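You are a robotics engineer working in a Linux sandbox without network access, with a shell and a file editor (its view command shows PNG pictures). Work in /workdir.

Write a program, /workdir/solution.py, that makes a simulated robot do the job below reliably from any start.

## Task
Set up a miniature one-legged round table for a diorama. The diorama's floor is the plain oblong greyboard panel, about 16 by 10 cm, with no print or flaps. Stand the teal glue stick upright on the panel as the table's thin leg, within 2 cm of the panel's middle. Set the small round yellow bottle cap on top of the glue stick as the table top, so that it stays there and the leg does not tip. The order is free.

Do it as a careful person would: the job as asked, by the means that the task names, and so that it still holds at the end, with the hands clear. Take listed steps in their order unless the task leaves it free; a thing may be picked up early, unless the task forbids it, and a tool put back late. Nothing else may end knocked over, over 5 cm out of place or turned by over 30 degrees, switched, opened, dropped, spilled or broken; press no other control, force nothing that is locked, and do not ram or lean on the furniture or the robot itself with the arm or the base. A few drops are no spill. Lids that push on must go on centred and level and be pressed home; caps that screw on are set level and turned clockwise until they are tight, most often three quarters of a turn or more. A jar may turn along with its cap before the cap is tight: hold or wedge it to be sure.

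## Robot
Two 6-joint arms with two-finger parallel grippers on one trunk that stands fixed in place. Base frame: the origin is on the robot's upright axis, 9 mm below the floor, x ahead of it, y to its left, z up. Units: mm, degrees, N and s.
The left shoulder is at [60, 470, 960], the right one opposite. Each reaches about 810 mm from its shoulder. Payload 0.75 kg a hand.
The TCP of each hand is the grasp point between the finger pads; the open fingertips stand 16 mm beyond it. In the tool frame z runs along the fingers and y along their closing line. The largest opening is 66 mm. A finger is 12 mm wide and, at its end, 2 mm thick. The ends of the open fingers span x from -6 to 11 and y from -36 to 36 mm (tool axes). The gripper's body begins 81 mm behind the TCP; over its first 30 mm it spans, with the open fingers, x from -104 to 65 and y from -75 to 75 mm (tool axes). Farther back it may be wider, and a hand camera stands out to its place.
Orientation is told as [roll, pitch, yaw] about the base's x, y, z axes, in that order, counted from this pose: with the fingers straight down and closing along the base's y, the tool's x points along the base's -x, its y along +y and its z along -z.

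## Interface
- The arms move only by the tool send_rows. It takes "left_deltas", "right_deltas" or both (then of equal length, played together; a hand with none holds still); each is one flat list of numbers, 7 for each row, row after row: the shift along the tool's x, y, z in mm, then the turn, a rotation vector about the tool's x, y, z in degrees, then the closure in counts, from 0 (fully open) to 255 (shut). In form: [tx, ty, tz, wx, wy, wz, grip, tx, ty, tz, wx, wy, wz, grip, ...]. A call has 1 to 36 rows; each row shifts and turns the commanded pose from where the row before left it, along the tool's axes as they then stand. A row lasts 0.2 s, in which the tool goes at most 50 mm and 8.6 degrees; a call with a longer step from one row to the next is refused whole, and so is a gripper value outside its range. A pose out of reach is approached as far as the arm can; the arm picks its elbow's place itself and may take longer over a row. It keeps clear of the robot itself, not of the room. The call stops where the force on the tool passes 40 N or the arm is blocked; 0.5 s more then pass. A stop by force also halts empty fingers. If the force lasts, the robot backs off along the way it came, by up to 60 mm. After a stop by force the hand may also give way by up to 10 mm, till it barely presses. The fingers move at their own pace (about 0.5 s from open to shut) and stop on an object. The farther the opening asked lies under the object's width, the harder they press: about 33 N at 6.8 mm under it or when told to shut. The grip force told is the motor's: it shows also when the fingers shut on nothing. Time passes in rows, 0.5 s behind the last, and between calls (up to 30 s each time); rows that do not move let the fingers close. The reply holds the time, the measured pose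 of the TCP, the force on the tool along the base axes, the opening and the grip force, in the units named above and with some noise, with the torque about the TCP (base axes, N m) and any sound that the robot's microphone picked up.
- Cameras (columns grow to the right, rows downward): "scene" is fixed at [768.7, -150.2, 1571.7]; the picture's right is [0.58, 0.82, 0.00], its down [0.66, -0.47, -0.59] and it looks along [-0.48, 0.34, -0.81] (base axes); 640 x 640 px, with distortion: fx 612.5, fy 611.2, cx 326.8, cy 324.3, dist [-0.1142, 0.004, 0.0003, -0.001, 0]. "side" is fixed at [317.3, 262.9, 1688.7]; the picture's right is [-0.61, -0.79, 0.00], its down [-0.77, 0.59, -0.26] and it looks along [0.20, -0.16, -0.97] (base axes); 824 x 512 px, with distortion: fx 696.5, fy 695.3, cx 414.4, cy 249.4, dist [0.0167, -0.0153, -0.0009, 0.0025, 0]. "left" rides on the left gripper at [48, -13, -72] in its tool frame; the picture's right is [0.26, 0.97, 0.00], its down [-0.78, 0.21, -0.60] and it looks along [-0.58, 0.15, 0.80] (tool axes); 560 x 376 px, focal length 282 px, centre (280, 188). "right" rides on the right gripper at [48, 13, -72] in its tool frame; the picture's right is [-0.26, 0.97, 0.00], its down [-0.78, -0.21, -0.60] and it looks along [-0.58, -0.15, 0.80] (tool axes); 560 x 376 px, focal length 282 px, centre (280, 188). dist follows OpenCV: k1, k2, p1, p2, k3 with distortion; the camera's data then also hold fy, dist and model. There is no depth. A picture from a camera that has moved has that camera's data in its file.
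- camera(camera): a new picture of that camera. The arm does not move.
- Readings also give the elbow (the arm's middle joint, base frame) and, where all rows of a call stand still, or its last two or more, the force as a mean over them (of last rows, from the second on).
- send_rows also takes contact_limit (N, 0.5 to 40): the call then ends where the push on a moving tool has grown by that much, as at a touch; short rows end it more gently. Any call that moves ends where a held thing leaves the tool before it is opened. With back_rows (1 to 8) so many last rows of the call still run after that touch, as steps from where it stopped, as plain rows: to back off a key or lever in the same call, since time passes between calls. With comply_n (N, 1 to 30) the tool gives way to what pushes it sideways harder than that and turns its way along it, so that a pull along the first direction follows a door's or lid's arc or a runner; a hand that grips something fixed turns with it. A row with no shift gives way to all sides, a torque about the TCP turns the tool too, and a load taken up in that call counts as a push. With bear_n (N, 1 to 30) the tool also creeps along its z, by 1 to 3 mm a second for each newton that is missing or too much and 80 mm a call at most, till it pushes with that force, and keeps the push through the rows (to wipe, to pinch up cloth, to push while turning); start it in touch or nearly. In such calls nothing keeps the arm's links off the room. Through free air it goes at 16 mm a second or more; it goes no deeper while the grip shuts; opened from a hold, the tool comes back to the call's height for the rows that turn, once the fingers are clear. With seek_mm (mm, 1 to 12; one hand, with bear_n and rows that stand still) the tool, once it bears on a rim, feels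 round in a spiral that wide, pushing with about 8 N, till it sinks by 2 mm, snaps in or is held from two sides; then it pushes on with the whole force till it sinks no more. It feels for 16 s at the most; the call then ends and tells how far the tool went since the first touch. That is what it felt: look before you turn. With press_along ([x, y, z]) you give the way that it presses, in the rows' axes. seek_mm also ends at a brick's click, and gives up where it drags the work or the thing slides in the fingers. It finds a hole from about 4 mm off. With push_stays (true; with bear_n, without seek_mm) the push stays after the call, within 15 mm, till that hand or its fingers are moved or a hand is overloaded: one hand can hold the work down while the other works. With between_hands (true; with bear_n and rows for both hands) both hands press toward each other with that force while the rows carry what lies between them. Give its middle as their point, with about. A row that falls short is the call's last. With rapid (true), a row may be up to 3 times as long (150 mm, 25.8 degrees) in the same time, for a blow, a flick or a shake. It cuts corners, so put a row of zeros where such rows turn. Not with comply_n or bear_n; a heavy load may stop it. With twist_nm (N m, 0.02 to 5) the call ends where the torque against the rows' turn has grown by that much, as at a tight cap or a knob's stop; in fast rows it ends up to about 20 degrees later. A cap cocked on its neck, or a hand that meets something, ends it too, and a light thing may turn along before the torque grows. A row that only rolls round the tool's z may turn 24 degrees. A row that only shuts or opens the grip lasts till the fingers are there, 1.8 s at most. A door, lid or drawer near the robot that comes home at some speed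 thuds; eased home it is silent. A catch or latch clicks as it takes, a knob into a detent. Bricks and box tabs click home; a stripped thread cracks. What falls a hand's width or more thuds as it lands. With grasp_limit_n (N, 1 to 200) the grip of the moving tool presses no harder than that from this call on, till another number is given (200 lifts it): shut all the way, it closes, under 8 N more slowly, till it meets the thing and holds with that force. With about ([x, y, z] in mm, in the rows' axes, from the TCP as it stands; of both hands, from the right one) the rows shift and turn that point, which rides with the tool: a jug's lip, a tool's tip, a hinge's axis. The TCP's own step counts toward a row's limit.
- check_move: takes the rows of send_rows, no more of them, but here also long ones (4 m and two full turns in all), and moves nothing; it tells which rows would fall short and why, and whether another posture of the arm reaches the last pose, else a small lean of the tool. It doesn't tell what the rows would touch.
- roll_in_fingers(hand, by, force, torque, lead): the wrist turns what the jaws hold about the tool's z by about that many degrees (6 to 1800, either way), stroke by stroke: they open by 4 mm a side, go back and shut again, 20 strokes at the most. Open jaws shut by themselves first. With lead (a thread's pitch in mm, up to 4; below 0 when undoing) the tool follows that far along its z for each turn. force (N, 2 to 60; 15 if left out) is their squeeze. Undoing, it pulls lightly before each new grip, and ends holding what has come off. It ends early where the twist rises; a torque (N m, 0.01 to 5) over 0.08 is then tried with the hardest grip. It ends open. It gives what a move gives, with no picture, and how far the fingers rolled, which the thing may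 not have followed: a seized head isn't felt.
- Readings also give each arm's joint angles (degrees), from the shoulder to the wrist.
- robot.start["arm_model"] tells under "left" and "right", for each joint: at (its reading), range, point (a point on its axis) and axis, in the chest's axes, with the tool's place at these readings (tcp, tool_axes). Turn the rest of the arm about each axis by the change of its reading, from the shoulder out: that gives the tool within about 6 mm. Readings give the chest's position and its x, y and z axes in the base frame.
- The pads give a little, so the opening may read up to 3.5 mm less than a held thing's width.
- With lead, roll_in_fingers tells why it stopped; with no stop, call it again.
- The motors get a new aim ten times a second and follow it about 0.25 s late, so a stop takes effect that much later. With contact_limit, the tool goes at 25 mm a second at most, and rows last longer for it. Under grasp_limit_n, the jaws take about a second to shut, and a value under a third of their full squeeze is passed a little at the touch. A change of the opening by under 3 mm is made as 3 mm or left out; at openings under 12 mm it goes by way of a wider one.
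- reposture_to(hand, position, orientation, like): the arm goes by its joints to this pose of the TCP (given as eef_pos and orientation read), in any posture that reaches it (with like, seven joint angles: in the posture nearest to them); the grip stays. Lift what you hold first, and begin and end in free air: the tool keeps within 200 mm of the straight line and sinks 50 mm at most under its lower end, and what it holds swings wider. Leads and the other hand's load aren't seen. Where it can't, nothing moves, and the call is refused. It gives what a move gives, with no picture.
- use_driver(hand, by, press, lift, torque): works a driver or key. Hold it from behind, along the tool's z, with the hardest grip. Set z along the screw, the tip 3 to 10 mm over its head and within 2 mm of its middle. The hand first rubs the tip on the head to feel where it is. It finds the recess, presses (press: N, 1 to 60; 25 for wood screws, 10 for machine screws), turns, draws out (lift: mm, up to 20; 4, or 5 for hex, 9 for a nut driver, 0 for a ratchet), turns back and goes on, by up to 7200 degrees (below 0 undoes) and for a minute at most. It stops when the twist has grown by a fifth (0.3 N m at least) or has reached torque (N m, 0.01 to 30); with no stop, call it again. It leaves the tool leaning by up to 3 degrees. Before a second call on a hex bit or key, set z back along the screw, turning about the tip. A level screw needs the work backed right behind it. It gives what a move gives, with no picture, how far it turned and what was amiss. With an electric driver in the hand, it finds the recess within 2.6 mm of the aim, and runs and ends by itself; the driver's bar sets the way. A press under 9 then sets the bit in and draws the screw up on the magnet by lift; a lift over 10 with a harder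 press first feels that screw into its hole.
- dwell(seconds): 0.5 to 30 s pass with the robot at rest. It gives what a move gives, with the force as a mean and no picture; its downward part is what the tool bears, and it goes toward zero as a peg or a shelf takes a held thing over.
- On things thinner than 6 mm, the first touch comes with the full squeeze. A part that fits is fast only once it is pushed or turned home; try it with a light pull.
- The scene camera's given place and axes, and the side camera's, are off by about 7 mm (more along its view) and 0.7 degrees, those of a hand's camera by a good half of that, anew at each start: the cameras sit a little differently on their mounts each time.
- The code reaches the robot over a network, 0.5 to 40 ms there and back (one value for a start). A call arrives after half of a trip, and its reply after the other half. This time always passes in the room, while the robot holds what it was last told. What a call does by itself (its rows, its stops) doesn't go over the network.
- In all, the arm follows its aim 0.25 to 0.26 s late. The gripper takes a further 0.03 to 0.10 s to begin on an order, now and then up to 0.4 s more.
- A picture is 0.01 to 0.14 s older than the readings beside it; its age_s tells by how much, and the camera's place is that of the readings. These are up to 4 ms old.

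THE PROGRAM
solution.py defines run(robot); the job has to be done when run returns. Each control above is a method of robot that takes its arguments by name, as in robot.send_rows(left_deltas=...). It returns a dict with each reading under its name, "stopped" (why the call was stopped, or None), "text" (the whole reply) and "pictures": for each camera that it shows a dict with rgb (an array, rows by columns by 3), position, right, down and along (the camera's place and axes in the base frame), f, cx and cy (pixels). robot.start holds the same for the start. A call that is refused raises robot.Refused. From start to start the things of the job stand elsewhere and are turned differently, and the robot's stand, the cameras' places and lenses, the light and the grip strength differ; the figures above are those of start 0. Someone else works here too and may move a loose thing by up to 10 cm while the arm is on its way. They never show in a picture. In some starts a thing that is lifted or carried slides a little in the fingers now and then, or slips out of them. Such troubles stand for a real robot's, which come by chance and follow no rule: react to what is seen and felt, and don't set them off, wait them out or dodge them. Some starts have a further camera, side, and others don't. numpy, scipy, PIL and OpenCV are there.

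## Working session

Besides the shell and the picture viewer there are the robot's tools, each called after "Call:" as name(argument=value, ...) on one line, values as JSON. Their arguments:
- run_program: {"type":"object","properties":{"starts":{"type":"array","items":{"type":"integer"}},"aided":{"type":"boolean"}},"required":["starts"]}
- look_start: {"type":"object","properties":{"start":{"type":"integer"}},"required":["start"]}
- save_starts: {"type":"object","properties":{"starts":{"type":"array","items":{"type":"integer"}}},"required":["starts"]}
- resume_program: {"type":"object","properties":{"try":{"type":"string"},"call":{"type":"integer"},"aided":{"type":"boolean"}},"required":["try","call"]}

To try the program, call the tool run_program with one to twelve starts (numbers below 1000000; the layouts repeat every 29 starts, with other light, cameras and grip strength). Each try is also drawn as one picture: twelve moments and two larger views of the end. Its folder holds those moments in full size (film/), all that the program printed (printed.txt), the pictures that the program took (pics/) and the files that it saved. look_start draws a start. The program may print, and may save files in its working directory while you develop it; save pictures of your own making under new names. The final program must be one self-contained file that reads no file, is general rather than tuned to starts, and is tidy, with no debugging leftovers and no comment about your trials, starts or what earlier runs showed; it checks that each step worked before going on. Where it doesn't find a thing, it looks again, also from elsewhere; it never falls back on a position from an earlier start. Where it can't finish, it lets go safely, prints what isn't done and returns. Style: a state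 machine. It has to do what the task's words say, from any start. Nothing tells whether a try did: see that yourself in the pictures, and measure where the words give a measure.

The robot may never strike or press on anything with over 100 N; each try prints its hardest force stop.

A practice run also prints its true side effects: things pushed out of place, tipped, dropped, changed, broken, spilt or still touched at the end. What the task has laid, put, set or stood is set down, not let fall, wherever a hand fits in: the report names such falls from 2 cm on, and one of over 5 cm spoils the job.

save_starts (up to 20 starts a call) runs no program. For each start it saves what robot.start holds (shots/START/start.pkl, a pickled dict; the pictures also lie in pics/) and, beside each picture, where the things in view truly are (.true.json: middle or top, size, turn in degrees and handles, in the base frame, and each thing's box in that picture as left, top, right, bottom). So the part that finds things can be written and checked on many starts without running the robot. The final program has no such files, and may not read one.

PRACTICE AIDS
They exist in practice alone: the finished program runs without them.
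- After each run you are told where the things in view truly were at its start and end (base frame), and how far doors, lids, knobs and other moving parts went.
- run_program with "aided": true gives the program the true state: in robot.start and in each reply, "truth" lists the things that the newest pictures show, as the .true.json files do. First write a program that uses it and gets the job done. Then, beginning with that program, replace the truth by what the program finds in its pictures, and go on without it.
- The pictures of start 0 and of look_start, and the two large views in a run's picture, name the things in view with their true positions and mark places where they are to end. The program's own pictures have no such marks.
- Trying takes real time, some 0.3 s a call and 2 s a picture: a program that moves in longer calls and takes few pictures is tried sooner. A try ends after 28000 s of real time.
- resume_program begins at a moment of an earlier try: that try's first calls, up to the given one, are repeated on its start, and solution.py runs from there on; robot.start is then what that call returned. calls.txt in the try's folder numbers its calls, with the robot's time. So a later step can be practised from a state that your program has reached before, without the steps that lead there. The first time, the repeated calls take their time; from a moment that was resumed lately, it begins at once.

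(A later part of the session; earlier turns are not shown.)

Call:
run_program(starts=[186612,858031,187214,303904,327059,217998,541410,861560,673129,623614,223611,201622])

```text
start 186612: the program ran to its end; ended at 151 s after 101 calls; force stops 0; side effects: none; picture: runs/030_start186612/film.png
truly, at the start (base frame, mm): glue stick middle [470.0, 190.0, 807.0], turned -100.0 degrees; greyboard panel middle [450.0, 68.0, 796.0], turned 80.0 degrees; lid middle [490.0, -199.0, 801.0], turned 89.0 degrees; lot stamp middle [559.0, 250.0, 832.0], turned 179.0 degrees; water bottle middle [545.0, 392.0, 901.0], turned 117.0 degrees; blank wall middle [616.0, -82.0, 796.0], turned to 0.0 degrees (shut 0.0, open 90.0); grey cord middle [541.0, -362.0, 797.0]; blank wall middle [674.0, -156.0, 796.0], turned to 0.0 degrees (shut 0.0, open 90.0); tape roll middle [714.0, 120.0, 867.0], turned to 0.0 degrees (shut 0.0, open 360.0); greyboard blank middle [682.0, -91.0, 796.0], turned 83.0 degrees; blank wall middle [690.0, -25.0, 796.0], turned to 0.0 degrees (shut 0.0, open 90.0); blank wall middle [656.0, 351.0, 796.0], turned to 0.0 degrees (shut 0.0, open 90.0); blank wall middle [657.0, 351.0, 797.0], turned to 0.0 degrees (shut 0.0, open 90.0)
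truly, at the end (base frame, mm): glue stick middle [452.0, 71.0, 849.0], turned 113.0 degrees; greyboard panel middle [450.0, 68.0, 796.0], turned 80.0 degrees; lid middle [453.0, 71.0, 898.0], turned -177.0 degrees; water bottle middle [545.0, 392.0, 901.0], turned 117.0 degrees; lot stamp middle [559.0, 250.0, 832.0], turned 179.0 degrees; long lilac cover middle [506.0, -634.0, 974.0], turned 131.0 degrees; grey cord middle [541.0, -362.0, 797.0]; long lilac cover middle [506.0, -633.0, 969.0], turned 131.0 degrees; long lilac cover middle [502.0, -625.0, 947.0], turned 131.0 degrees; long lilac cover middle [508.0, -636.0, 976.0], turned 131.0 degrees; long lilac cover middle [506.0, -630.0, 959.0], turned 131.0 degrees; long lilac cover middle [502.0, -625.0, 942.0], turned 131.0 degrees; long lilac cover middle [507.0, -634.0, 966.0], turned 131.0 degrees; long lilac cover middle [506.0, -633.0, 961.0], turned 131.0 degrees; long lilac cover middle [500.0, -620.0, 930.0], turned 131.0 degrees; long lilac cover middle [502.0, -629.0, 949.0], turned 131.0 degrees
truly, parts that move: blank wall turns from 0 (shut) to 90 (open) degrees: 0 at the start, 0 to 0 on the way, 0 at the end; blank wall turns from 0 (shut) to 90 (open) degrees: 0 at the start, 0 to 0 on the way, 0 at the end; tape roll turns from 0 (shut) to 360 (open) degrees: 0 at the start, 0 to 0 on the way, 0 at the end; blank wall turns from 0 (shut) to 90 (open) degrees: 0 at the start, 0 to 0 on the way, 0 at the end; blank wall turns from 0 (shut) to 90 (open) degrees: 0 at the start, 0 to 0 on the way, 0 at the end; blank wall turns from 0 (shut) to 90 (open) degrees: 0 at the start, 0 to 0 on the way, 0 at the end; blank wall turns from 0 (shut) to 90 (open) degrees: 0 at the start, 0 to 0 on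 the way, 0 at the end; blank wall turns from 0 (shut) to 90 (open) degrees: 0 at the start, 0 to 0 on the way, 0 at the end
Done: the stick stands 3 mm from the panel's middle with the cap on top.

start 858031: the program ran to its end; ended at 310 s after 157 calls; force stops 0; side effects: none; picture: runs/030_start858031/film.png
truly, at the start (base frame, mm): glue stick middle [503.0, 80.0, 817.0], turned 119.0 degrees; greyboard panel middle [447.0, -178.0, 807.0], turned -155.0 degrees; lid middle [473.0, -326.0, 812.0], turned 83.0 degrees; long lilac cover middle [457.0, -688.0, 985.0], turned 126.0 degrees; long lilac cover middle [457.0, -687.0, 980.0], turned 126.0 degrees; long lilac cover middle [459.0, -690.0, 987.0], turned 126.0 degrees; long lilac cover middle [456.0, -686.0, 975.0], turned 126.0 degrees; long lilac cover middle [454.0, -678.0, 958.0], turned 126.0 degrees; long lilac cover middle [455.0, -683.0, 968.0], turned 126.0 degrees; long lilac cover middle [458.0, -689.0, 982.0], turned 125.0 degrees; long lilac cover middle [458.0, -684.0, 970.0], turned 126.0 degrees; long lilac cover middle [453.0, -683.0, 965.0], turned 126.0 degrees; long lilac cover middle [458.0, -688.0, 977.0], turned 126.0 degrees; long lilac cover middle [457.0, -687.0, 972.0], turned 126.0 degrees; long lilac cover middle [454.0, -678.0, 953.0], turned 126.0 degrees; long lilac cover middle [454.0, -677.0, 951.0], turned 126.0 degrees
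truly, at the end (base frame, mm): glue stick middle [446.0, -179.0, 854.0], turned 41.0 degrees; greyboard panel middle [447.0, -178.0, 807.0], turned -155.0 degrees; lid middle [446.0, -178.0, 897.0], turned 75.0 degrees; water bottle middle [505.0, 291.0, 912.0], turned 49.0 degrees; grey cord middle [523.0, -449.0, 808.0]; long lilac cover middle [457.0, -688.0, 985.0], turned 126.0 degrees; long lilac cover middle [454.0, -678.0, 958.0], turned 126.0 degrees; long lilac cover middle [455.0, -683.0, 968.0], turned 126.0 degrees; long lilac cover middle [453.0, -683.0, 965.0], turned 126.0 degrees; long lilac cover middle [457.0, -687.0, 980.0], turned 126.0 degrees; long lilac cover middle [456.0, -686.0, 975.0], turned 126.0 degrees; long lilac cover middle [454.0, -677.0, 951.0], turned 126.0 degrees; long lilac cover middle [454.0, -678.0, 953.0], turned 126.0 degrees; long lilac cover middle [453.0, -673.0, 941.0], turned 125.0 degrees; long lilac cover middle [458.0, -684.0, 970.0], turned 126.0 degrees; long lilac cover middle [458.0, -689.0, 982.0], turned 125.0 degrees
truly, parts that move: blank wall turns from 0 (shut) to 90 (open) degrees: 0 at the start, 0 to 0 on the way, 0 at the end; blank wall turns from 0 (shut) to 90 (open) degrees: 0 at the start, 0 to 0 on the way, 0 at the end; blank wall turns from 0 (shut) to 90 (open) degrees: 0 at the start, 0 to 0 on the way, 0 at the end; blank wall turns from 0 (shut) to 90 (open) degrees: 0 at the start, 0 to 0 on the way, 0 at the end; blank wall turns from 0 (shut) to 90 (open) degrees: 0 at the start, 0 to 0 on the way, 0 at the end; blank wall turns from 0 (shut) to 90 (open) degrees: 0 at the start, 0 to 0 on the way, 0 at the end; tape roll turns from 0 (shut) to 360 (open) degrees: 0 at the start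, 0 to 0 on the way, 0 at the end; blank wall turns from 0 (shut) to 90 (open) degrees: 0 at the start, 0 to 0 on the way, 0 at the end
Done: the stick stands 1 mm from the panel's middle with the cap on top.

start 187214: the program ran to its end; ended at 136 s after 90 calls; force stops 0; side effects: none; picture: runs/030_start187214/film.png
truly, at the start (base frame, mm): glue stick middle [446.0, 154.0, 839.0], turned -73.0 degrees; greyboard panel middle [494.0, 44.0, 794.0], turned 107.0 degrees; lid middle [369.0, -190.0, 800.0], turned 92.0 degrees; lot stamp middle [417.0, 261.0, 831.0], turned -178.0 degrees; water bottle middle [326.0, 406.0, 900.0], turned 14.0 degrees; blank wall middle [616.0, -117.0, 794.0], turned to 0.0 degrees (shut 0.0, open 90.0); grey cord middle [486.0, -404.0, 795.0]; blank wall middle [677.0, -188.0, 794.0], turned to 0.0 degrees (shut 0.0, open 90.0); greyboard blank middle [682.0, -122.0, 794.0], turned 86.0 degrees; blank wall middle [687.0, -56.0, 794.0], turned to 0.0 degrees (shut 0.0, open 90.0); tape roll middle [705.0, 90.0, 866.0], turned to 0.0 degrees (shut 0.0, open 360.0)
truly, at the end (base frame, mm): glue stick middle [495.0, 46.0, 841.0], turned -72.0 degrees; greyboard panel middle [494.0, 44.0, 794.0], turned 107.0 degrees; lid middle [495.0, 46.0, 883.0], turned -158.0 degrees; water bottle middle [326.0, 406.0, 900.0], turned 14.0 degrees; lot stamp middle [417.0, 261.0, 831.0], turned -178.0 degrees; grey cord middle [486.0, -404.0, 795.0]; long lilac cover middle [528.0, -664.0, 946.0], turned 134.0 degrees; long lilac cover middle [532.0, -673.0, 972.0], turned 134.0 degrees; long lilac cover middle [527.0, -669.0, 953.0], turned 134.0 degrees; long lilac cover middle [529.0, -669.0, 955.0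], turned 134.0 degrees; long lilac cover middle [527.0, -663.0, 938.0], turned 134.0 degrees; long lilac cover middle [526.0, -659.0, 929.0], turned 133.0 degrees; long lilac cover middle [532.0, -672.0, 967.0], turned 134.0 degrees; long lilac cover middle [527.0, -664.0, 941.0], turned 134.0 degrees; long lilac cover middle [531.0, -671.0, 962.0], turned 134.0 degrees; long lilac cover middle [524.0, -657.0, 922.0], turned 134.0 degrees
truly, parts that move: blank wall turns from 0 (shut) to 90 (open) degrees: 0 at the start, 0 to 0 on the way, 0 at the end; blank wall turns from 0 (shut) to 90 (open) degrees: 0 at the start, 0 to 0 on the way, 0 at the end; blank wall turns from 0 (shut) to 90 (open) degrees: 0 at the start, 0 to 0 on the way, 0 at the end; tape roll turns from 0 (shut) to 360 (open) degrees: 0 at the start, 0 to 0 on the way, 0 at the end; blank wall turns from 0 (shut) to 90 (open) degrees: 0 at the start, 0 to 0 on the way, 0 at the end; blank wall turns from 0 (shut) to 90 (open) degrees: 0 at the start, 0 to 0 on the way, 0 at the end; blank wall turns from 0 (shut) to 90 (open) degrees: 0 at the start, 0 to 0 on the way, 0 at the end; blank wall turns from 0 (shut) to 90 (open) degrees: 0 at the start, 0 to 0 on the way, 0 at the end
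Done: the stick stands 1 mm from the panel's middle with the cap on top.

start 303904: the program ran to its end; ended at 285 s after 165 calls; force stops 0; side effects: none; picture: runs/030_start303904/film.png
truly, at the start (base frame, mm): glue stick middle [614.0, 320.0, 843.0], turned -69.0 degrees; greyboard panel middle [513.0, 116.0, 798.0], turned -153.0 degrees; lid middle [569.0, -19.0, 804.0], turned 93.0 degrees; water bottle middle [425.0, 594.0, 904.0], turned 167.0 degrees; lot stamp middle [604.0, 434.0, 835.0], turned -177.0 degrees; blank wall middle [706.0, 362.0, 802.0], turned to 0.0 degrees (shut 0.0, open 90.0); blank wall middle [705.0, 360.0, 801.0], turned to 0.0 degrees (shut 0.0, open 90.0); blank wall middle [703.0, 355.0, 798.0], turned to 0.0 degrees (shut 0.0, open 90.0); blank wall middle [704.0, 356.0, 799.0], turned to 0.0 degrees (shut 0.0, open 90.0); blank wall middle [697.0, -80.0, 798.0], turned to 0.0 degrees (shut 0.0, open 90.0); blank wall middle [754.0, 434.0, 799.0], turned to -0.0 degrees (shut 0.0, open 90.0); blank wall middle [758.0, 439.0, 802.0], turned to -0.0 degrees (shut 0.0, open 90.0); blank wall middle [758.0, 437.0, 801.0], turned to -0.0 degrees (shut 0.0, open 90.0); greyboard blank middle [771.0, 374.0, 802.0], turned 101.0 degrees; greyboard blank middle [770.0, 372.0, 801.0], turned 100.0 degrees; grey card tray middle [727.0, 566.0, 815.0], turned 103.0 degrees
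truly, at the end (base frame, mm): glue stick middle [511.0, 119.0, 845.0], turned -94.0 degrees; greyboard panel middle [513.0, 116.0, 798.0], turned -153.0 degrees; lid middle [510.0, 120.0, 887.0], turned 164.0 degrees; water bottle middle [425.0, 594.0, 904.0], turned 167.0 degrees; lot stamp middle [604.0, 434.0, 835.0], turned -177.0 degrees
truly, parts that move: blank wall turns from 0 (shut) to 90 (open) degrees: 0 at the start, 0 to 0 on the way, 0 at the end; blank wall turns from 0 (shut) to 90 (open) degrees: 0 at the start, 0 to 0 on the way, 0 at the end; blank wall turns from 0 (shut) to 90 (open) degrees: 0 at the start, 0 to 0 on the way, 0 at the end; blank wall turns from 0 (shut) to 90 (open) degrees: 0 at the start, 0 to 0 on the way, 0 at the end; blank wall turns from 0 (shut) to 90 (open) degrees: 0 at the start, 0 to 0 on the way, 0 at the end; blank wall turns from 0 (shut) to 90 (open) degrees: -0 at the start, -0 to -0 on the way, -0 at the end; blank wall turns from 0 (shut) to 90 (open) degrees: -0 at the start, -0 to -0 on the way, -0 at the end; blank wall turns from 0 (shut) to 90 (open) degrees: -0 at the start, -0 to -0 on the way, -0 at the end
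Done: the stick stands 1 mm from the panel's middle with the cap on top.

start 327059: the program ran to its end; ended at 161 s after 110 calls; force stops 0; side effects: none; picture: runs/030_start327059/film.png
truly, at the start (base frame, mm): glue stick middle [470.0, 190.0, 807.0], turned -100.0 degrees; greyboard panel middle [450.0, 68.0, 796.0], turned 80.0 degrees; lid middle [490.0, -199.0, 801.0], turned 89.0 degrees; lot stamp middle [559.0, 250.0, 832.0], turned 179.0 degrees; water bottle middle [545.0, 392.0, 901.0], turned 117.0 degrees; blank wall middle [616.0, -82.0, 796.0], turned to 0.0 degrees (shut 0.0, open 90.0)
truly, at the end (base frame, mm): glue stick middle [451.0, 69.0, 849.0], turned 109.0 degrees; greyboard panel middle [450.0, 68.0, 796.0], turned 80.0 degrees; lid middle [450.0, 69.0, 898.0], turned -174.0 degrees; water bottle middle [545.0, 392.0, 901.0], turned 117.0 degrees; lot stamp middle [559.0, 250.0, 832.0], turned 179.0 degrees; long lilac cover middle [506.0, -634.0, 974.0], turned 131.0 degrees; long lilac cover middle [506.0, -633.0, 969.0], turned 131.0 degrees; long lilac cover middle [502.0, -625.0, 947.0], turned 131.0 degrees; long lilac cover middle [503.0, -630.0, 957.0], turned 131.0 degrees; long lilac cover middle [501.0, -630.0, 954.0], turned 132.0 degrees; long lilac cover middle [505.0, -632.0, 964.0], turned 131.0 degrees; grey cord middle [541.0, -362.0, 797.0]; long lilac cover middle [508.0, -636.0, 976.0], turned 131.0 degrees; long lilac cover middle [507.0, -635.0, 971.0], turned 131.0 degrees; long lilac cover middle [506.0, -630.0, 959.0], turned 131.0 degrees; long lilac cover middle [502.0, -625.0, 942.0], turned 131.0 degrees
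truly, parts that move: blank wall turns from 0 (shut) to 90 (open) degrees: 0 at the start, 0 to 0 on the way, 0 at the end; blank wall turns from 0 (shut) to 90 (open) degrees: 0 at the start, 0 to 0 on the way, 0 at the end; blank wall turns from 0 (shut) to 90 (open) degrees: 0 at the start, 0 to 0 on the way, 0 at the end; blank wall turns from 0 (shut) to 90 (open) degrees: 0 at the start, 0 to 0 on the way, 0 at the end; blank wall turns from 0 (shut) to 90 (open) degrees: 0 at the start, 0 to 0 on the way, 0 at the end; tape roll turns from 0 (shut) to 360 (open) degrees: 0 at the start, 0 to 0 on the way, 0 at the end; blank wall turns from 0 (shut) to 90 (open) degrees: 0 at the start, 0 to 0 on the way, 0 at the end; blank wall turns from 0 (shut) to 90 (open) degrees: 0 at the start, 0 to 0 on the way, 0 at the end
Done: the stick stands 2 mm from the panel's middle with the cap on top.

start 217998: the program ran to its end; ended at 282 s after 143 calls; force stops 0; side effects: none; picture: runs/030_start217998/film.png
truly, at the start (base frame, mm): glue stick middle [436.0, 98.0, 820.0], turned 60.0 degrees; greyboard panel middle [569.0, 17.0, 810.0], turned 50.0 degrees; lid middle [402.0, -197.0, 815.0], turned 86.0 degrees; lot stamp middle [493.0, 248.0, 846.0], turned 176.0 degrees; water bottle middle [460.0, 459.0, 915.0], turned 170.0 degrees; blank wall middle [660.0, -148.0, 809.0], turned to 0.0 degrees (shut 0.0, open 90.0); tape roll middle [767.0, 50.0, 881.0], turned to 0.0 degrees (shut 0.0, open 360.0); grey cord middle [602.0, -426.0, 811.0]
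truly, at the end (base frame, mm): glue stick middle [570.0, 16.0, 860.0], turned 147.0 degrees; greyboard panel middle [569.0, 17.0, 810.0], turned 50.0 degrees; lid middle [570.0, 16.0, 905.0], turned -13.0 degrees; water bottle middle [460.0, 459.0, 915.0], turned 170.0 degrees; lot stamp middle [493.0, 248.0, 846.0], turned 176.0 degrees
truly, parts that move: blank wall turns from 0 (shut) to 90 (open) degrees: 0 at the start, 0 to 0 on the way, 0 at the end; tape roll turns from 0 (shut) to 360 (open) degrees: 0 at the start, 0 to 0 on the way, 0 at the end; blank wall turns from 0 (shut) to 90 (open) degrees: 0 at the start, 0 to 0 on the way, 0 at the end; blank wall turns from 0 (shut) to 90 (open) degrees: 0 at the start, 0 to 0 on the way, 0 at the end; blank wall turns from 0 (shut) to 90 (open) degrees: 0 at the start, 0 to 0 on the way, 0 at the end; blank wall turns from 0 (shut) to 90 (open) degrees: 0 at the start, 0 to 0 on the way, 0 at the end; blank wall turns from 0 (shut) to 90 (open) degrees: 0 at the start, 0 to 0 on the way, 0 at the end; blank wall turns from 0 (shut) to 90 (open) degrees: 0 at the start, 0 to 0 on the way, 0 at the end
Done: the stick stands 2 mm from the panel's middle with the cap on top.

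start 541410: the program ran to its end; ended at 256 s after 143 calls; force stops 0; side effects: none; picture: runs/030_start541410/film.png
truly, at the start (base frame, mm): glue stick middle [483.0, 226.0, 810.0], turned -177.0 degrees; greyboard panel middle [437.0, 56.0, 798.0], turned -21.0 degrees; lid middle [518.0, -107.0, 804.0], turned 85.0 degrees; water bottle middle [472.0, 456.0, 904.0], turned 168.0 degrees; lot stamp middle [620.0, 335.0, 835.0], turned 175.0 degrees; blank wall middle [638.0, -154.0, 798.0], turned to 0.0 degrees (shut 0.0, open 90.0)
truly, at the end (base frame, mm): glue stick middle [439.0, 55.0, 851.0], turned -55.0 degrees; greyboard panel middle [437.0, 56.0, 798.0], turned -21.0 degrees; lid middle [438.0, 55.0, 899.0], turned 65.0 degrees; water bottle middle [472.0, 456.0, 904.0], turned 168.0 degrees; grey cord middle [499.0, -442.0, 799.0]; lot stamp middle [620.0, 335.0, 835.0], turned 175.0 degrees; long lilac cover middle [484.0, -687.0, 949.0], turned 127.0 degrees; long lilac cover middle [487.0, -695.0, 976.0], turned 127.0 degrees; long lilac cover middle [483.0, -685.0, 942.0], turned 127.0 degrees; long lilac cover middle [487.0, -695.0, 971.0], turned 127.0 degrees; long lilac cover middle [482.0, -681.0, 933.0], turned 126.0 degrees; long lilac cover middle [483.0, -686.0, 945.0], turned 127.0 degrees; long lilac cover middle [486.0, -694.0, 966.0], turned 127.0 degrees; long lilac cover middle [483.0, -684.0, 937.0], turned 127.0 degrees; long lilac cover middle [488.0, -692.0, 961.0], turned 127.0 degrees; long lilac cover middle [488.0, -697.0, 973.0], turned 126.0 degrees
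truly, parts that move: blank wall turns from 0 (shut) to 90 (open) degrees: 0 at the start, 0 to 0 on the way, 0 at the end; blank wall turns from 0 (shut) to 90 (open) degrees: 0 at the start, 0 to 0 on the way, 0 at the end; blank wall turns from 0 (shut) to 90 (open) degrees: 0 at the start, 0 to 0 on the way, 0 at the end; blank wall turns from 0 (shut) to 90 (open) degrees: 0 at the start, 0 to 0 on the way, 0 at the end; blank wall turns from 0 (shut) to 90 (open) degrees: 0 at the start, 0 to 0 on the way, 0 at the end; blank wall turns from 0 (shut) to 90 (open) degrees: -0 at the start, -0 to -0 on the way, -0 at the end; blank wall turns from 0 (shut) to 90 (open) degrees: -0 at the start, -0 to -0 on the way, -0 at the end; blank wall turns from 0 (shut) to 90 (open) degrees: -0 at the start, -0 to -0 on the way, -0 at the end
Setback in APPROACH: the glue stick is not seen where it was
Done: the stick stands 2 mm from the panel's middle with the cap on top.

start 861560: the program ran to its end; ended at 287 s after 144 calls; force stops 0; side effects: none; picture: runs/030_start861560/film.png
truly, at the start (base frame, mm): glue stick middle [556.0, 43.0, 821.0], turned 141.0 degrees; greyboard panel middle [411.0, -26.0, 810.0], turned 50.0 degrees; lid middle [510.0, -237.0, 816.0], turned 85.0 degrees; grey cord middle [545.0, -409.0, 811.0]; blank wall middle [644.0, -131.0, 810.0], turned to 0.0 degrees (shut 0.0, open 90.0); tape dispenser middle [725.0, -321.0, 856.0], turned 1.0 degrees; blank wall middle [696.0, -208.0, 810.0], turned to 0.0 degrees (shut 0.0, open 90.0); long lilac cover middle [489.0, -647.0, 904.0], turned 128.0 degrees; long lilac cover middle [491.0, -640.0, 885.0], turned 128.0 degrees; long lilac cover middle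 [488.0, -640.0, 882.0], turned 128.0 degrees; long lilac cover middle [490.0, -647.0, 901.0], turned 128.0 degrees; long lilac cover middle [490.0, -644.0, 892.0], turned 127.0 degrees; long lilac cover middle [492.0, -636.0, 873.0], turned 128.0 degrees; long lilac cover middle [490.0, -636.0, 870.0], turned 127.0 degrees; long lilac cover middle [491.0, -632.0, 863.0], turned 128.0 degrees; long lilac cover middle [489.0, -646.0, 894.0], turned 128.0 degrees
truly, at the end (base frame, mm): glue stick middle [410.0, -26.0, 859.0], turned -155.0 degrees; greyboard panel middle [411.0, -26.0, 810.0], turned 50.0 degrees; lid middle [410.0, -27.0, 903.0], turned 175.0 degrees; grey cord middle [545.0, -409.0, 811.0]; water bottle middle [615.0, 440.0, 916.0], turned -122.0 degrees; long lilac cover middle [498.0, -674.0, 988.0], turned 127.0 degrees; long lilac cover middle [495.0, -665.0, 961.0], turned 127.0 degrees; long lilac cover middle [494.0, -670.0, 968.0], turned 128.0 degrees; long lilac cover middle [496.0, -670.0, 971.0], turned 127.0 degrees; long lilac cover middle [499.0, -674.0, 983.0], turned 128.0 degrees; long lilac cover middle [498.0, -673.0, 978.0], turned 128.0 degrees; long lilac cover middle [495.0, -664.0, 954.0], turned 128.0 degrees; long lilac cover middle [495.0, -665.0, 956.0], turned 128.0 degrees; long lilac cover middle [494.0, -660.0, 944.0], turned 127.0 degrees; long lilac cover middle [499.0, -676.0, 985.0], turned 127.0 degrees; long lilac cover middle [494.0, -668.0, 959.0], turned 128.0 degrees
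truly, parts that move: blank wall turns from 0 (shut) to 90 (open) degrees: 0 at the start, 0 to 0 on the way, 0 at the end; blank wall turns from 0 (shut) to 90 (open) degrees: 0 at the start, 0 to 0 on the way, 0 at the end; blank wall turns from 0 (shut) to 90 (open) degrees: 0 at the start, 0 to 0 on the way, 0 at the end; blank wall turns from 0 (shut) to 90 (open) degrees: 0 at the start, 0 to 0 on the way, 0 at the end; blank wall turns from 0 (shut) to 90 (open) degrees: 0 at the start, 0 to 0 on the way, 0 at the end; blank wall turns from 0 (shut) to 90 (open) degrees: 0 at the start, 0 to 0 on the way, 0 at the end; tape roll turns from 0 (shut) to 360 (open) degrees: 0 at the start, 0 to 0 on the way, 0 at the end; blank wall turns from 0 (shut) to 90 (open) degrees: 0 at the start, 0 to 0 on the way, 0 at the end
Done: the stick stands 1 mm from the panel's middle with the cap on top.

start 673129: the program ran to its end; ended at 151 s after 98 calls; force stops 0; side effects: none; picture: runs/030_start673129/film.png
truly, at the start (base frame, mm): glue stick middle [522.0, 229.0, 804.0], turned -135.0 degrees; greyboard panel middle [428.0, 183.0, 793.0], turned 2.0 degrees; lid middle [495.0, 0.0, 799.0], turned 86.0 degrees; water bottle middle [487.0, 487.0, 899.0], turned 143.0 degrees; lot stamp middle [590.0, 444.0, 830.0], turned 176.0 degrees; blank wall middle [679.0, 327.0, 798.0], turned to 0.0 degrees (shut 0.0, open 90.0); blank wall middle [678.0, 326.0, 796.0], turned to 0.0 degrees (shut 0.0, open 90.0); blank wall middle [677.0, 321.0, 795.0], turned to 0.0 degrees (shut 0.0, open 90.0); blank wall middle [675.0, 321.0, 793.0], turned to 0.0 degrees (shut 0.0, open 90.0); blank wall middle [612.0, -109.0, 793.0], turned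 to 0.0 degrees (shut 0.0, open 90.0); blank wall middle [737.0, 393.0, 795.0], turned to -0.0 degrees (shut 0.0, open 90.0); blank wall middle [741.0, 397.0, 798.0], turned to -0.0 degrees (shut 0.0, open 90.0); blank wall middle [741.0, 395.0, 796.0], turned to -0.0 degrees (shut 0.0, open 90.0); greyboard blank middle [745.0, 331.0, 798.0], turned 93.0 degrees; greyboard blank middle [744.0, 329.0, 796.0], turned 92.0 degrees; grey card tray middle [727.0, 527.0, 810.0], turned 96.0 degrees
truly, at the end (base frame, mm): glue stick middle [428.0, 182.0, 846.0], turned 130.0 degrees; greyboard panel middle [428.0, 183.0, 793.0], turned 2.0 degrees; lid middle [427.0, 183.0, 895.0], turned 155.0 degrees; water bottle middle [487.0, 487.0, 899.0], turned 143.0 degrees; grey cord middle [498.0, -404.0, 794.0]; long lilac cover middle [470.0, -653.0, 971.0], turned 128.0 degrees; long lilac cover middle [467.0, -645.0, 945.0], turned 128.0 degrees; long lilac cover middle [470.0, -653.0, 966.0], turned 128.0 degrees; long lilac cover middle [467.0, -649.0, 954.0], turned 128.0 degrees; long lilac cover middle [465.0, -649.0, 952.0], turned 128.0 degrees; long lilac cover middle [469.0, -652.0, 961.0], turned 128.0 degrees; long lilac cover middle [472.0, -656.0, 974.0], turned 128.0 degrees; long lilac cover middle [471.0, -655.0, 969.0], turned 127.0 degrees; long lilac cover middle [466.0, -643.0, 937.0], turned 128.0 degrees; long lilac cover middle [466.0, -644.0, 940.0], turned 128.0 degrees; long lilac cover middle [471.0, -650.0, 957.0], turned 128.0 degrees
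truly, parts that move: blank wall turns from 0 (shut) to 90 (open) degrees: 0 at the start, 0 to 0 on the way, 0 at the end; blank wall turns from 0 (shut) to 90 (open) degrees: 0 at the start, 0 to 0 on the way, 0 at the end; blank wall turns from 0 (shut) to 90 (open) degrees: 0 at the start, 0 to 0 on the way, 0 at the end; blank wall turns from 0 (shut) to 90 (open) degrees: 0 at the start, 0 to 0 on the way, 0 at the end; blank wall turns from 0 (shut) to 90 (open) degrees: 0 at the start, 0 to 0 on the way, 0 at the end; blank wall turns from 0 (shut) to 90 (open) degrees: -0 at the start, -0 to -0 on the way, -0 at the end; blank wall turns from 0 (shut) to 90 (open) degrees: -0 at the start, -0 to -0 on the way, -0 at the end; blank wall turns from 0 (shut) to 90 (open) degrees: -0 at the start, -0 to -0 on the way, -0 at the end
Done: the stick stands 1 mm from the panel's middle with the cap on top.

start 623614: the program ran to its end; ended at 160 s after 117 calls; force stops 0; side effects: none; picture: runs/030_start623614/film.png
truly, at the start (base frame, mm): glue stick middle [462.0, 163.0, 848.0], turned 3.0 degrees; greyboard panel middle [547.0, -16.0, 802.0], turned 125.0 degrees; lid middle [511.0, -157.0, 807.0], turned 86.0 degrees; water bottle middle [507.0, 336.0, 907.0], turned -76.0 degrees; lot stamp middle [600.0, 288.0, 838.0], turned 176.0 degrees; blank wall middle [636.0, -148.0, 802.0], turned to 0.0 degrees (shut 0.0, open 90.0); blank wall middle [695.0, 283.0, 802.0], turned to 0.0 degrees (shut 0.0, open 90.0); blank wall middle [696.0, 284.0, 803.0], turned to 0.0 degrees (shut 0.0, open 90.0); blank wall middle [697.0, 289.0, 805.0], turned to 0.0 degrees (shut 0.0, open 90.0); blank wall middle [698.0, 290.0,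 806.0], turned to 0.0 degrees (shut 0.0, open 90.0); tape roll middle [743.0, 50.0, 873.0], turned to 0.0 degrees (shut 0.0, open 360.0); greyboard blank middle [701.0, -159.0, 802.0], turned 80.0 degrees; blank wall middle [690.0, -224.0, 802.0], turned to 0.0 degrees (shut 0.0, open 90.0); blank wall middle [713.0, -94.0, 802.0], turned to 0.0 degrees (shut 0.0, open 90.0); blank wall middle [767.0, 226.0, 805.0], turned to 0.0 degrees (shut 0.0, open 90.0); blank wall middle [765.0, 222.0, 802.0], turned to 0.0 degrees (shut 0.0, open 90.0)
truly, at the end (base frame, mm): glue stick middle [547.0, -17.0, 850.0], turned -67.0 degrees; greyboard panel middle [547.0, -16.0, 802.0], turned 125.0 degrees; lid middle [548.0, -17.0, 893.0], turned 25.0 degrees; water bottle middle [507.0, 336.0, 907.0], turned -76.0 degrees; lot stamp middle [600.0, 288.0, 838.0], turned 176.0 degrees; grey cord middle [573.0, -463.0, 803.0]; long lilac cover middle [498.0, -685.0, 953.0], turned 128.0 degrees; long lilac cover middle [501.0, -694.0, 980.0], turned 128.0 degrees; long lilac cover middle [497.0, -689.0, 960.0], turned 129.0 degrees; long lilac cover middle [499.0, -689.0, 963.0], turned 128.0 degrees; long lilac cover middle [498.0, -683.0, 946.0], turned 129.0 degrees; long lilac cover middle [496.0, -680.0, 936.0], turned 128.0 degrees; long lilac cover middle [498.0, -684.0, 948.0], turned 129.0 degrees; long lilac cover middle [501.0, -693.0, 975.0], turned 129.0 degrees; long lilac cover middle [501.0, -692.0, 970.0], turned 129.0 degrees; long lilac cover middle [495.0, -678.0, 929.0], turned 128.0 degrees
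truly, parts that move: blank wall turns from 0 (shut) to 90 (open) degrees: 0 at the start, 0 to 0 on the way, 0 at the end; blank wall turns from 0 (shut) to 90 (open) degrees: 0 at the start, 0 to 0 on the way, 0 at the end; blank wall turns from 0 (shut) to 90 (open) degrees: 0 at the start, 0 to 0 on the way, 0 at the end; blank wall turns from 0 (shut) to 90 (open) degrees: 0 at the start, 0 to 0 on the way, 0 at the end; blank wall turns from 0 (shut) to 90 (open) degrees: 0 at the start, 0 to 0 on the way, 0 at the end; tape roll turns from 0 (shut) to 360 (open) degrees: 0 at the start, 0 to 0 on the way, 0 at the end; blank wall turns from 0 (shut) to 90 (open) degrees: 0 at the start, 0 to 0 on the way, 0 at the end; blank wall turns from 0 (shut) to 90 (open) degrees: 0 at the start, 0 to 0 on the way, 0 at the end
Done: the stick stands 0 mm from the panel's middle with the cap on top.

start 223611: the program ran to its end; ended at 134 s after 84 calls; force stops 0; side effects: none; picture: runs/030_start223611/film.png
truly, at the start (base frame, mm): glue stick middle [525.0, -64.0, 850.0], turned -127.0 degrees; greyboard panel middle [522.0, -172.0, 806.0], turned 94.0 degrees; lid middle [454.0, -336.0, 812.0], turned 85.0 degrees; lot stamp middle [556.0, 106.0, 843.0], turned 175.0 degrees; grey cord middle [477.0, -447.0, 807.0]; blank wall middle [596.0, -154.0, 806.0], turned to 0.0 degrees (shut 0.0, open 90.0); water bottle middle [559.0, 302.0, 912.0], turned 36.0 degrees; blank wall middle [647.0, -232.0, 806.0], turned to 0.0 degrees (shut 0.0, open 90.0); tape roll middle [708.0, 41.0, 877.0], turned to 0.0 degrees (shut 0.0, open 360.0); tape dispenser middle [675.0, -345.0, 852.0], turned 1.0 degrees; greyboard blank middle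 [660.0, -167.0, 806.0], turned 79.0 degrees; blank wall middle [674.0, -102.0, 806.0], turned to 0.0 degrees (shut 0.0, open 90.0); tape dispenser middle [740.0, 36.0, 852.0], turned -7.0 degrees; blank wall middle [725.0, -180.0, 806.0], turned to 0.0 degrees (shut 0.0, open 90.0); long lilac cover middle [436.0, -668.0, 900.0], turned 127.0 degrees; long lilac cover middle [437.0, -668.0, 897.0], turned 127.0 degrees
truly, at the end (base frame, mm): glue stick middle [523.0, -173.0, 852.0], turned -147.0 degrees; greyboard panel middle [522.0, -172.0, 806.0], turned 94.0 degrees; lid middle [523.0, -173.0, 894.0], turned 125.0 degrees; water bottle middle [559.0, 302.0, 912.0], turned 36.0 degrees; grey cord middle [477.0, -447.0, 807.0]; long lilac cover middle [445.0, -696.0, 984.0], turned 127.0 degrees; long lilac cover middle [442.0, -687.0, 957.0], turned 127.0 degrees; long lilac cover middle [443.0, -692.0, 967.0], turned 127.0 degrees; long lilac cover middle [441.0, -692.0, 964.0], turned 128.0 degrees; long lilac cover middle [445.0, -695.0, 979.0], turned 127.0 degrees; long lilac cover middle [445.0, -694.0, 974.0], turned 127.0 degrees; long lilac cover middle [442.0, -686.0, 950.0], turned 127.0 degrees; long lilac cover middle [442.0, -687.0, 952.0], turned 127.0 degrees; long lilac cover middle [441.0, -682.0, 940.0], turned 127.0 degrees; long lilac cover middle [446.0, -693.0, 969.0], turned 127.0 degrees; long lilac cover middle [446.0, -697.0, 981.0], turned 127.0 degrees
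truly, parts that move: blank wall turns from 0 (shut) to 90 (open) degrees: 0 at the start, 0 to 0 on the way, 0 at the end; blank wall turns from 0 (shut) to 90 (open) degrees: 0 at the start, 0 to 0 on the way, 0 at the end; tape roll turns from 0 (shut) to 360 (open) degrees: 0 at the start, 0 to 0 on the way, 0 at the end; blank wall turns from 0 (shut) to 90 (open) degrees: 0 at the start, 0 to 0 on the way, 0 at the end; blank wall turns from 0 (shut) to 90 (open) degrees: 0 at the start, 0 to 0 on the way, 0 at the end; blank wall turns from 0 (shut) to 90 (open) degrees: 0 at the start, 0 to 0 on the way, 0 at the end
Done: the stick stands 2 mm from the panel's middle with the cap on top.

start 201622: the program ran to its end; ended at 139 s after 100 calls; force stops 0; side effects: none; picture: runs/030_start201622/film.png
truly, at the start (base frame, mm): glue stick middle [445.0, 305.0, 853.0], turned -148.0 degrees; greyboard panel middle [452.0, 167.0, 808.0], turned -113.0 degrees; lid middle [543.0, -21.0, 813.0], turned 93.0 degrees; lot stamp middle [582.0, 431.0, 844.0], turned -177.0 degrees; blank wall middle [682.0, 368.0, 812.0], turned to 0.0 degrees (shut 0.0, open 90.0); blank wall middle [681.0, 367.0, 811.0], turned to 0.0 degrees (shut 0.0, open 90.0); blank wall middle [681.0, 362.0, 809.0], turned to 0.0 degrees (shut 0.0, open 90.0); blank wall middle [679.0, 362.0, 808.0], turned to 0.0 degrees (shut 0.0, open 90.0); blank wall middle [670.0, -73.0, 808.0], turned to 0.0 degrees (shut 0.0, open 90.0); water bottle middle [546.0, 695.0, 913.0], turned 110.0 degrees
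truly, at the end (base frame, mm): glue stick middle [452.0, 168.0, 855.0], turned -158.0 degrees; greyboard panel middle [452.0, 167.0, 808.0], turned -113.0 degrees; lid middle [453.0, 167.0, 897.0], turned 71.0 degrees; lot stamp middle [582.0, 431.0, 844.0], turned -177.0 degrees; grey cord middle [574.0, -361.0, 809.0]
truly, parts that move: blank wall turns from 0 (shut) to 90 (open) degrees: 0 at the start, 0 to 0 on the way, 0 at the end; blank wall turns from 0 (shut) to 90 (open) degrees: 0 at the start, 0 to 0 on the way, 0 at the end; blank wall turns from 0 (shut) to 90 (open) degrees: 0 at the start, 0 to 0 on the way, 0 at the end; blank wall turns from 0 (shut) to 90 (open) degrees: 0 at the start, 0 to 0 on the way, 0 at the end; blank wall turns from 0 (shut) to 90 (open) degrees: 0 at the start, 0 to 0 on the way, 0 at the end; blank wall turns from 0 (shut) to 90 (open) degrees: 0 at the start, 0 to 0 on the way, 0 at the end; blank wall turns from 0 (shut) to 90 (open) degrees: 0 at the start, 0 to 0 on the way, 0 at the end; blank wall turns from 0 (shut) to 90 (open) degrees: 0 at the start, 0 to 0 on the way, 0 at the end
Done: the stick stands 2 mm from the panel's middle with the cap on top.
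```

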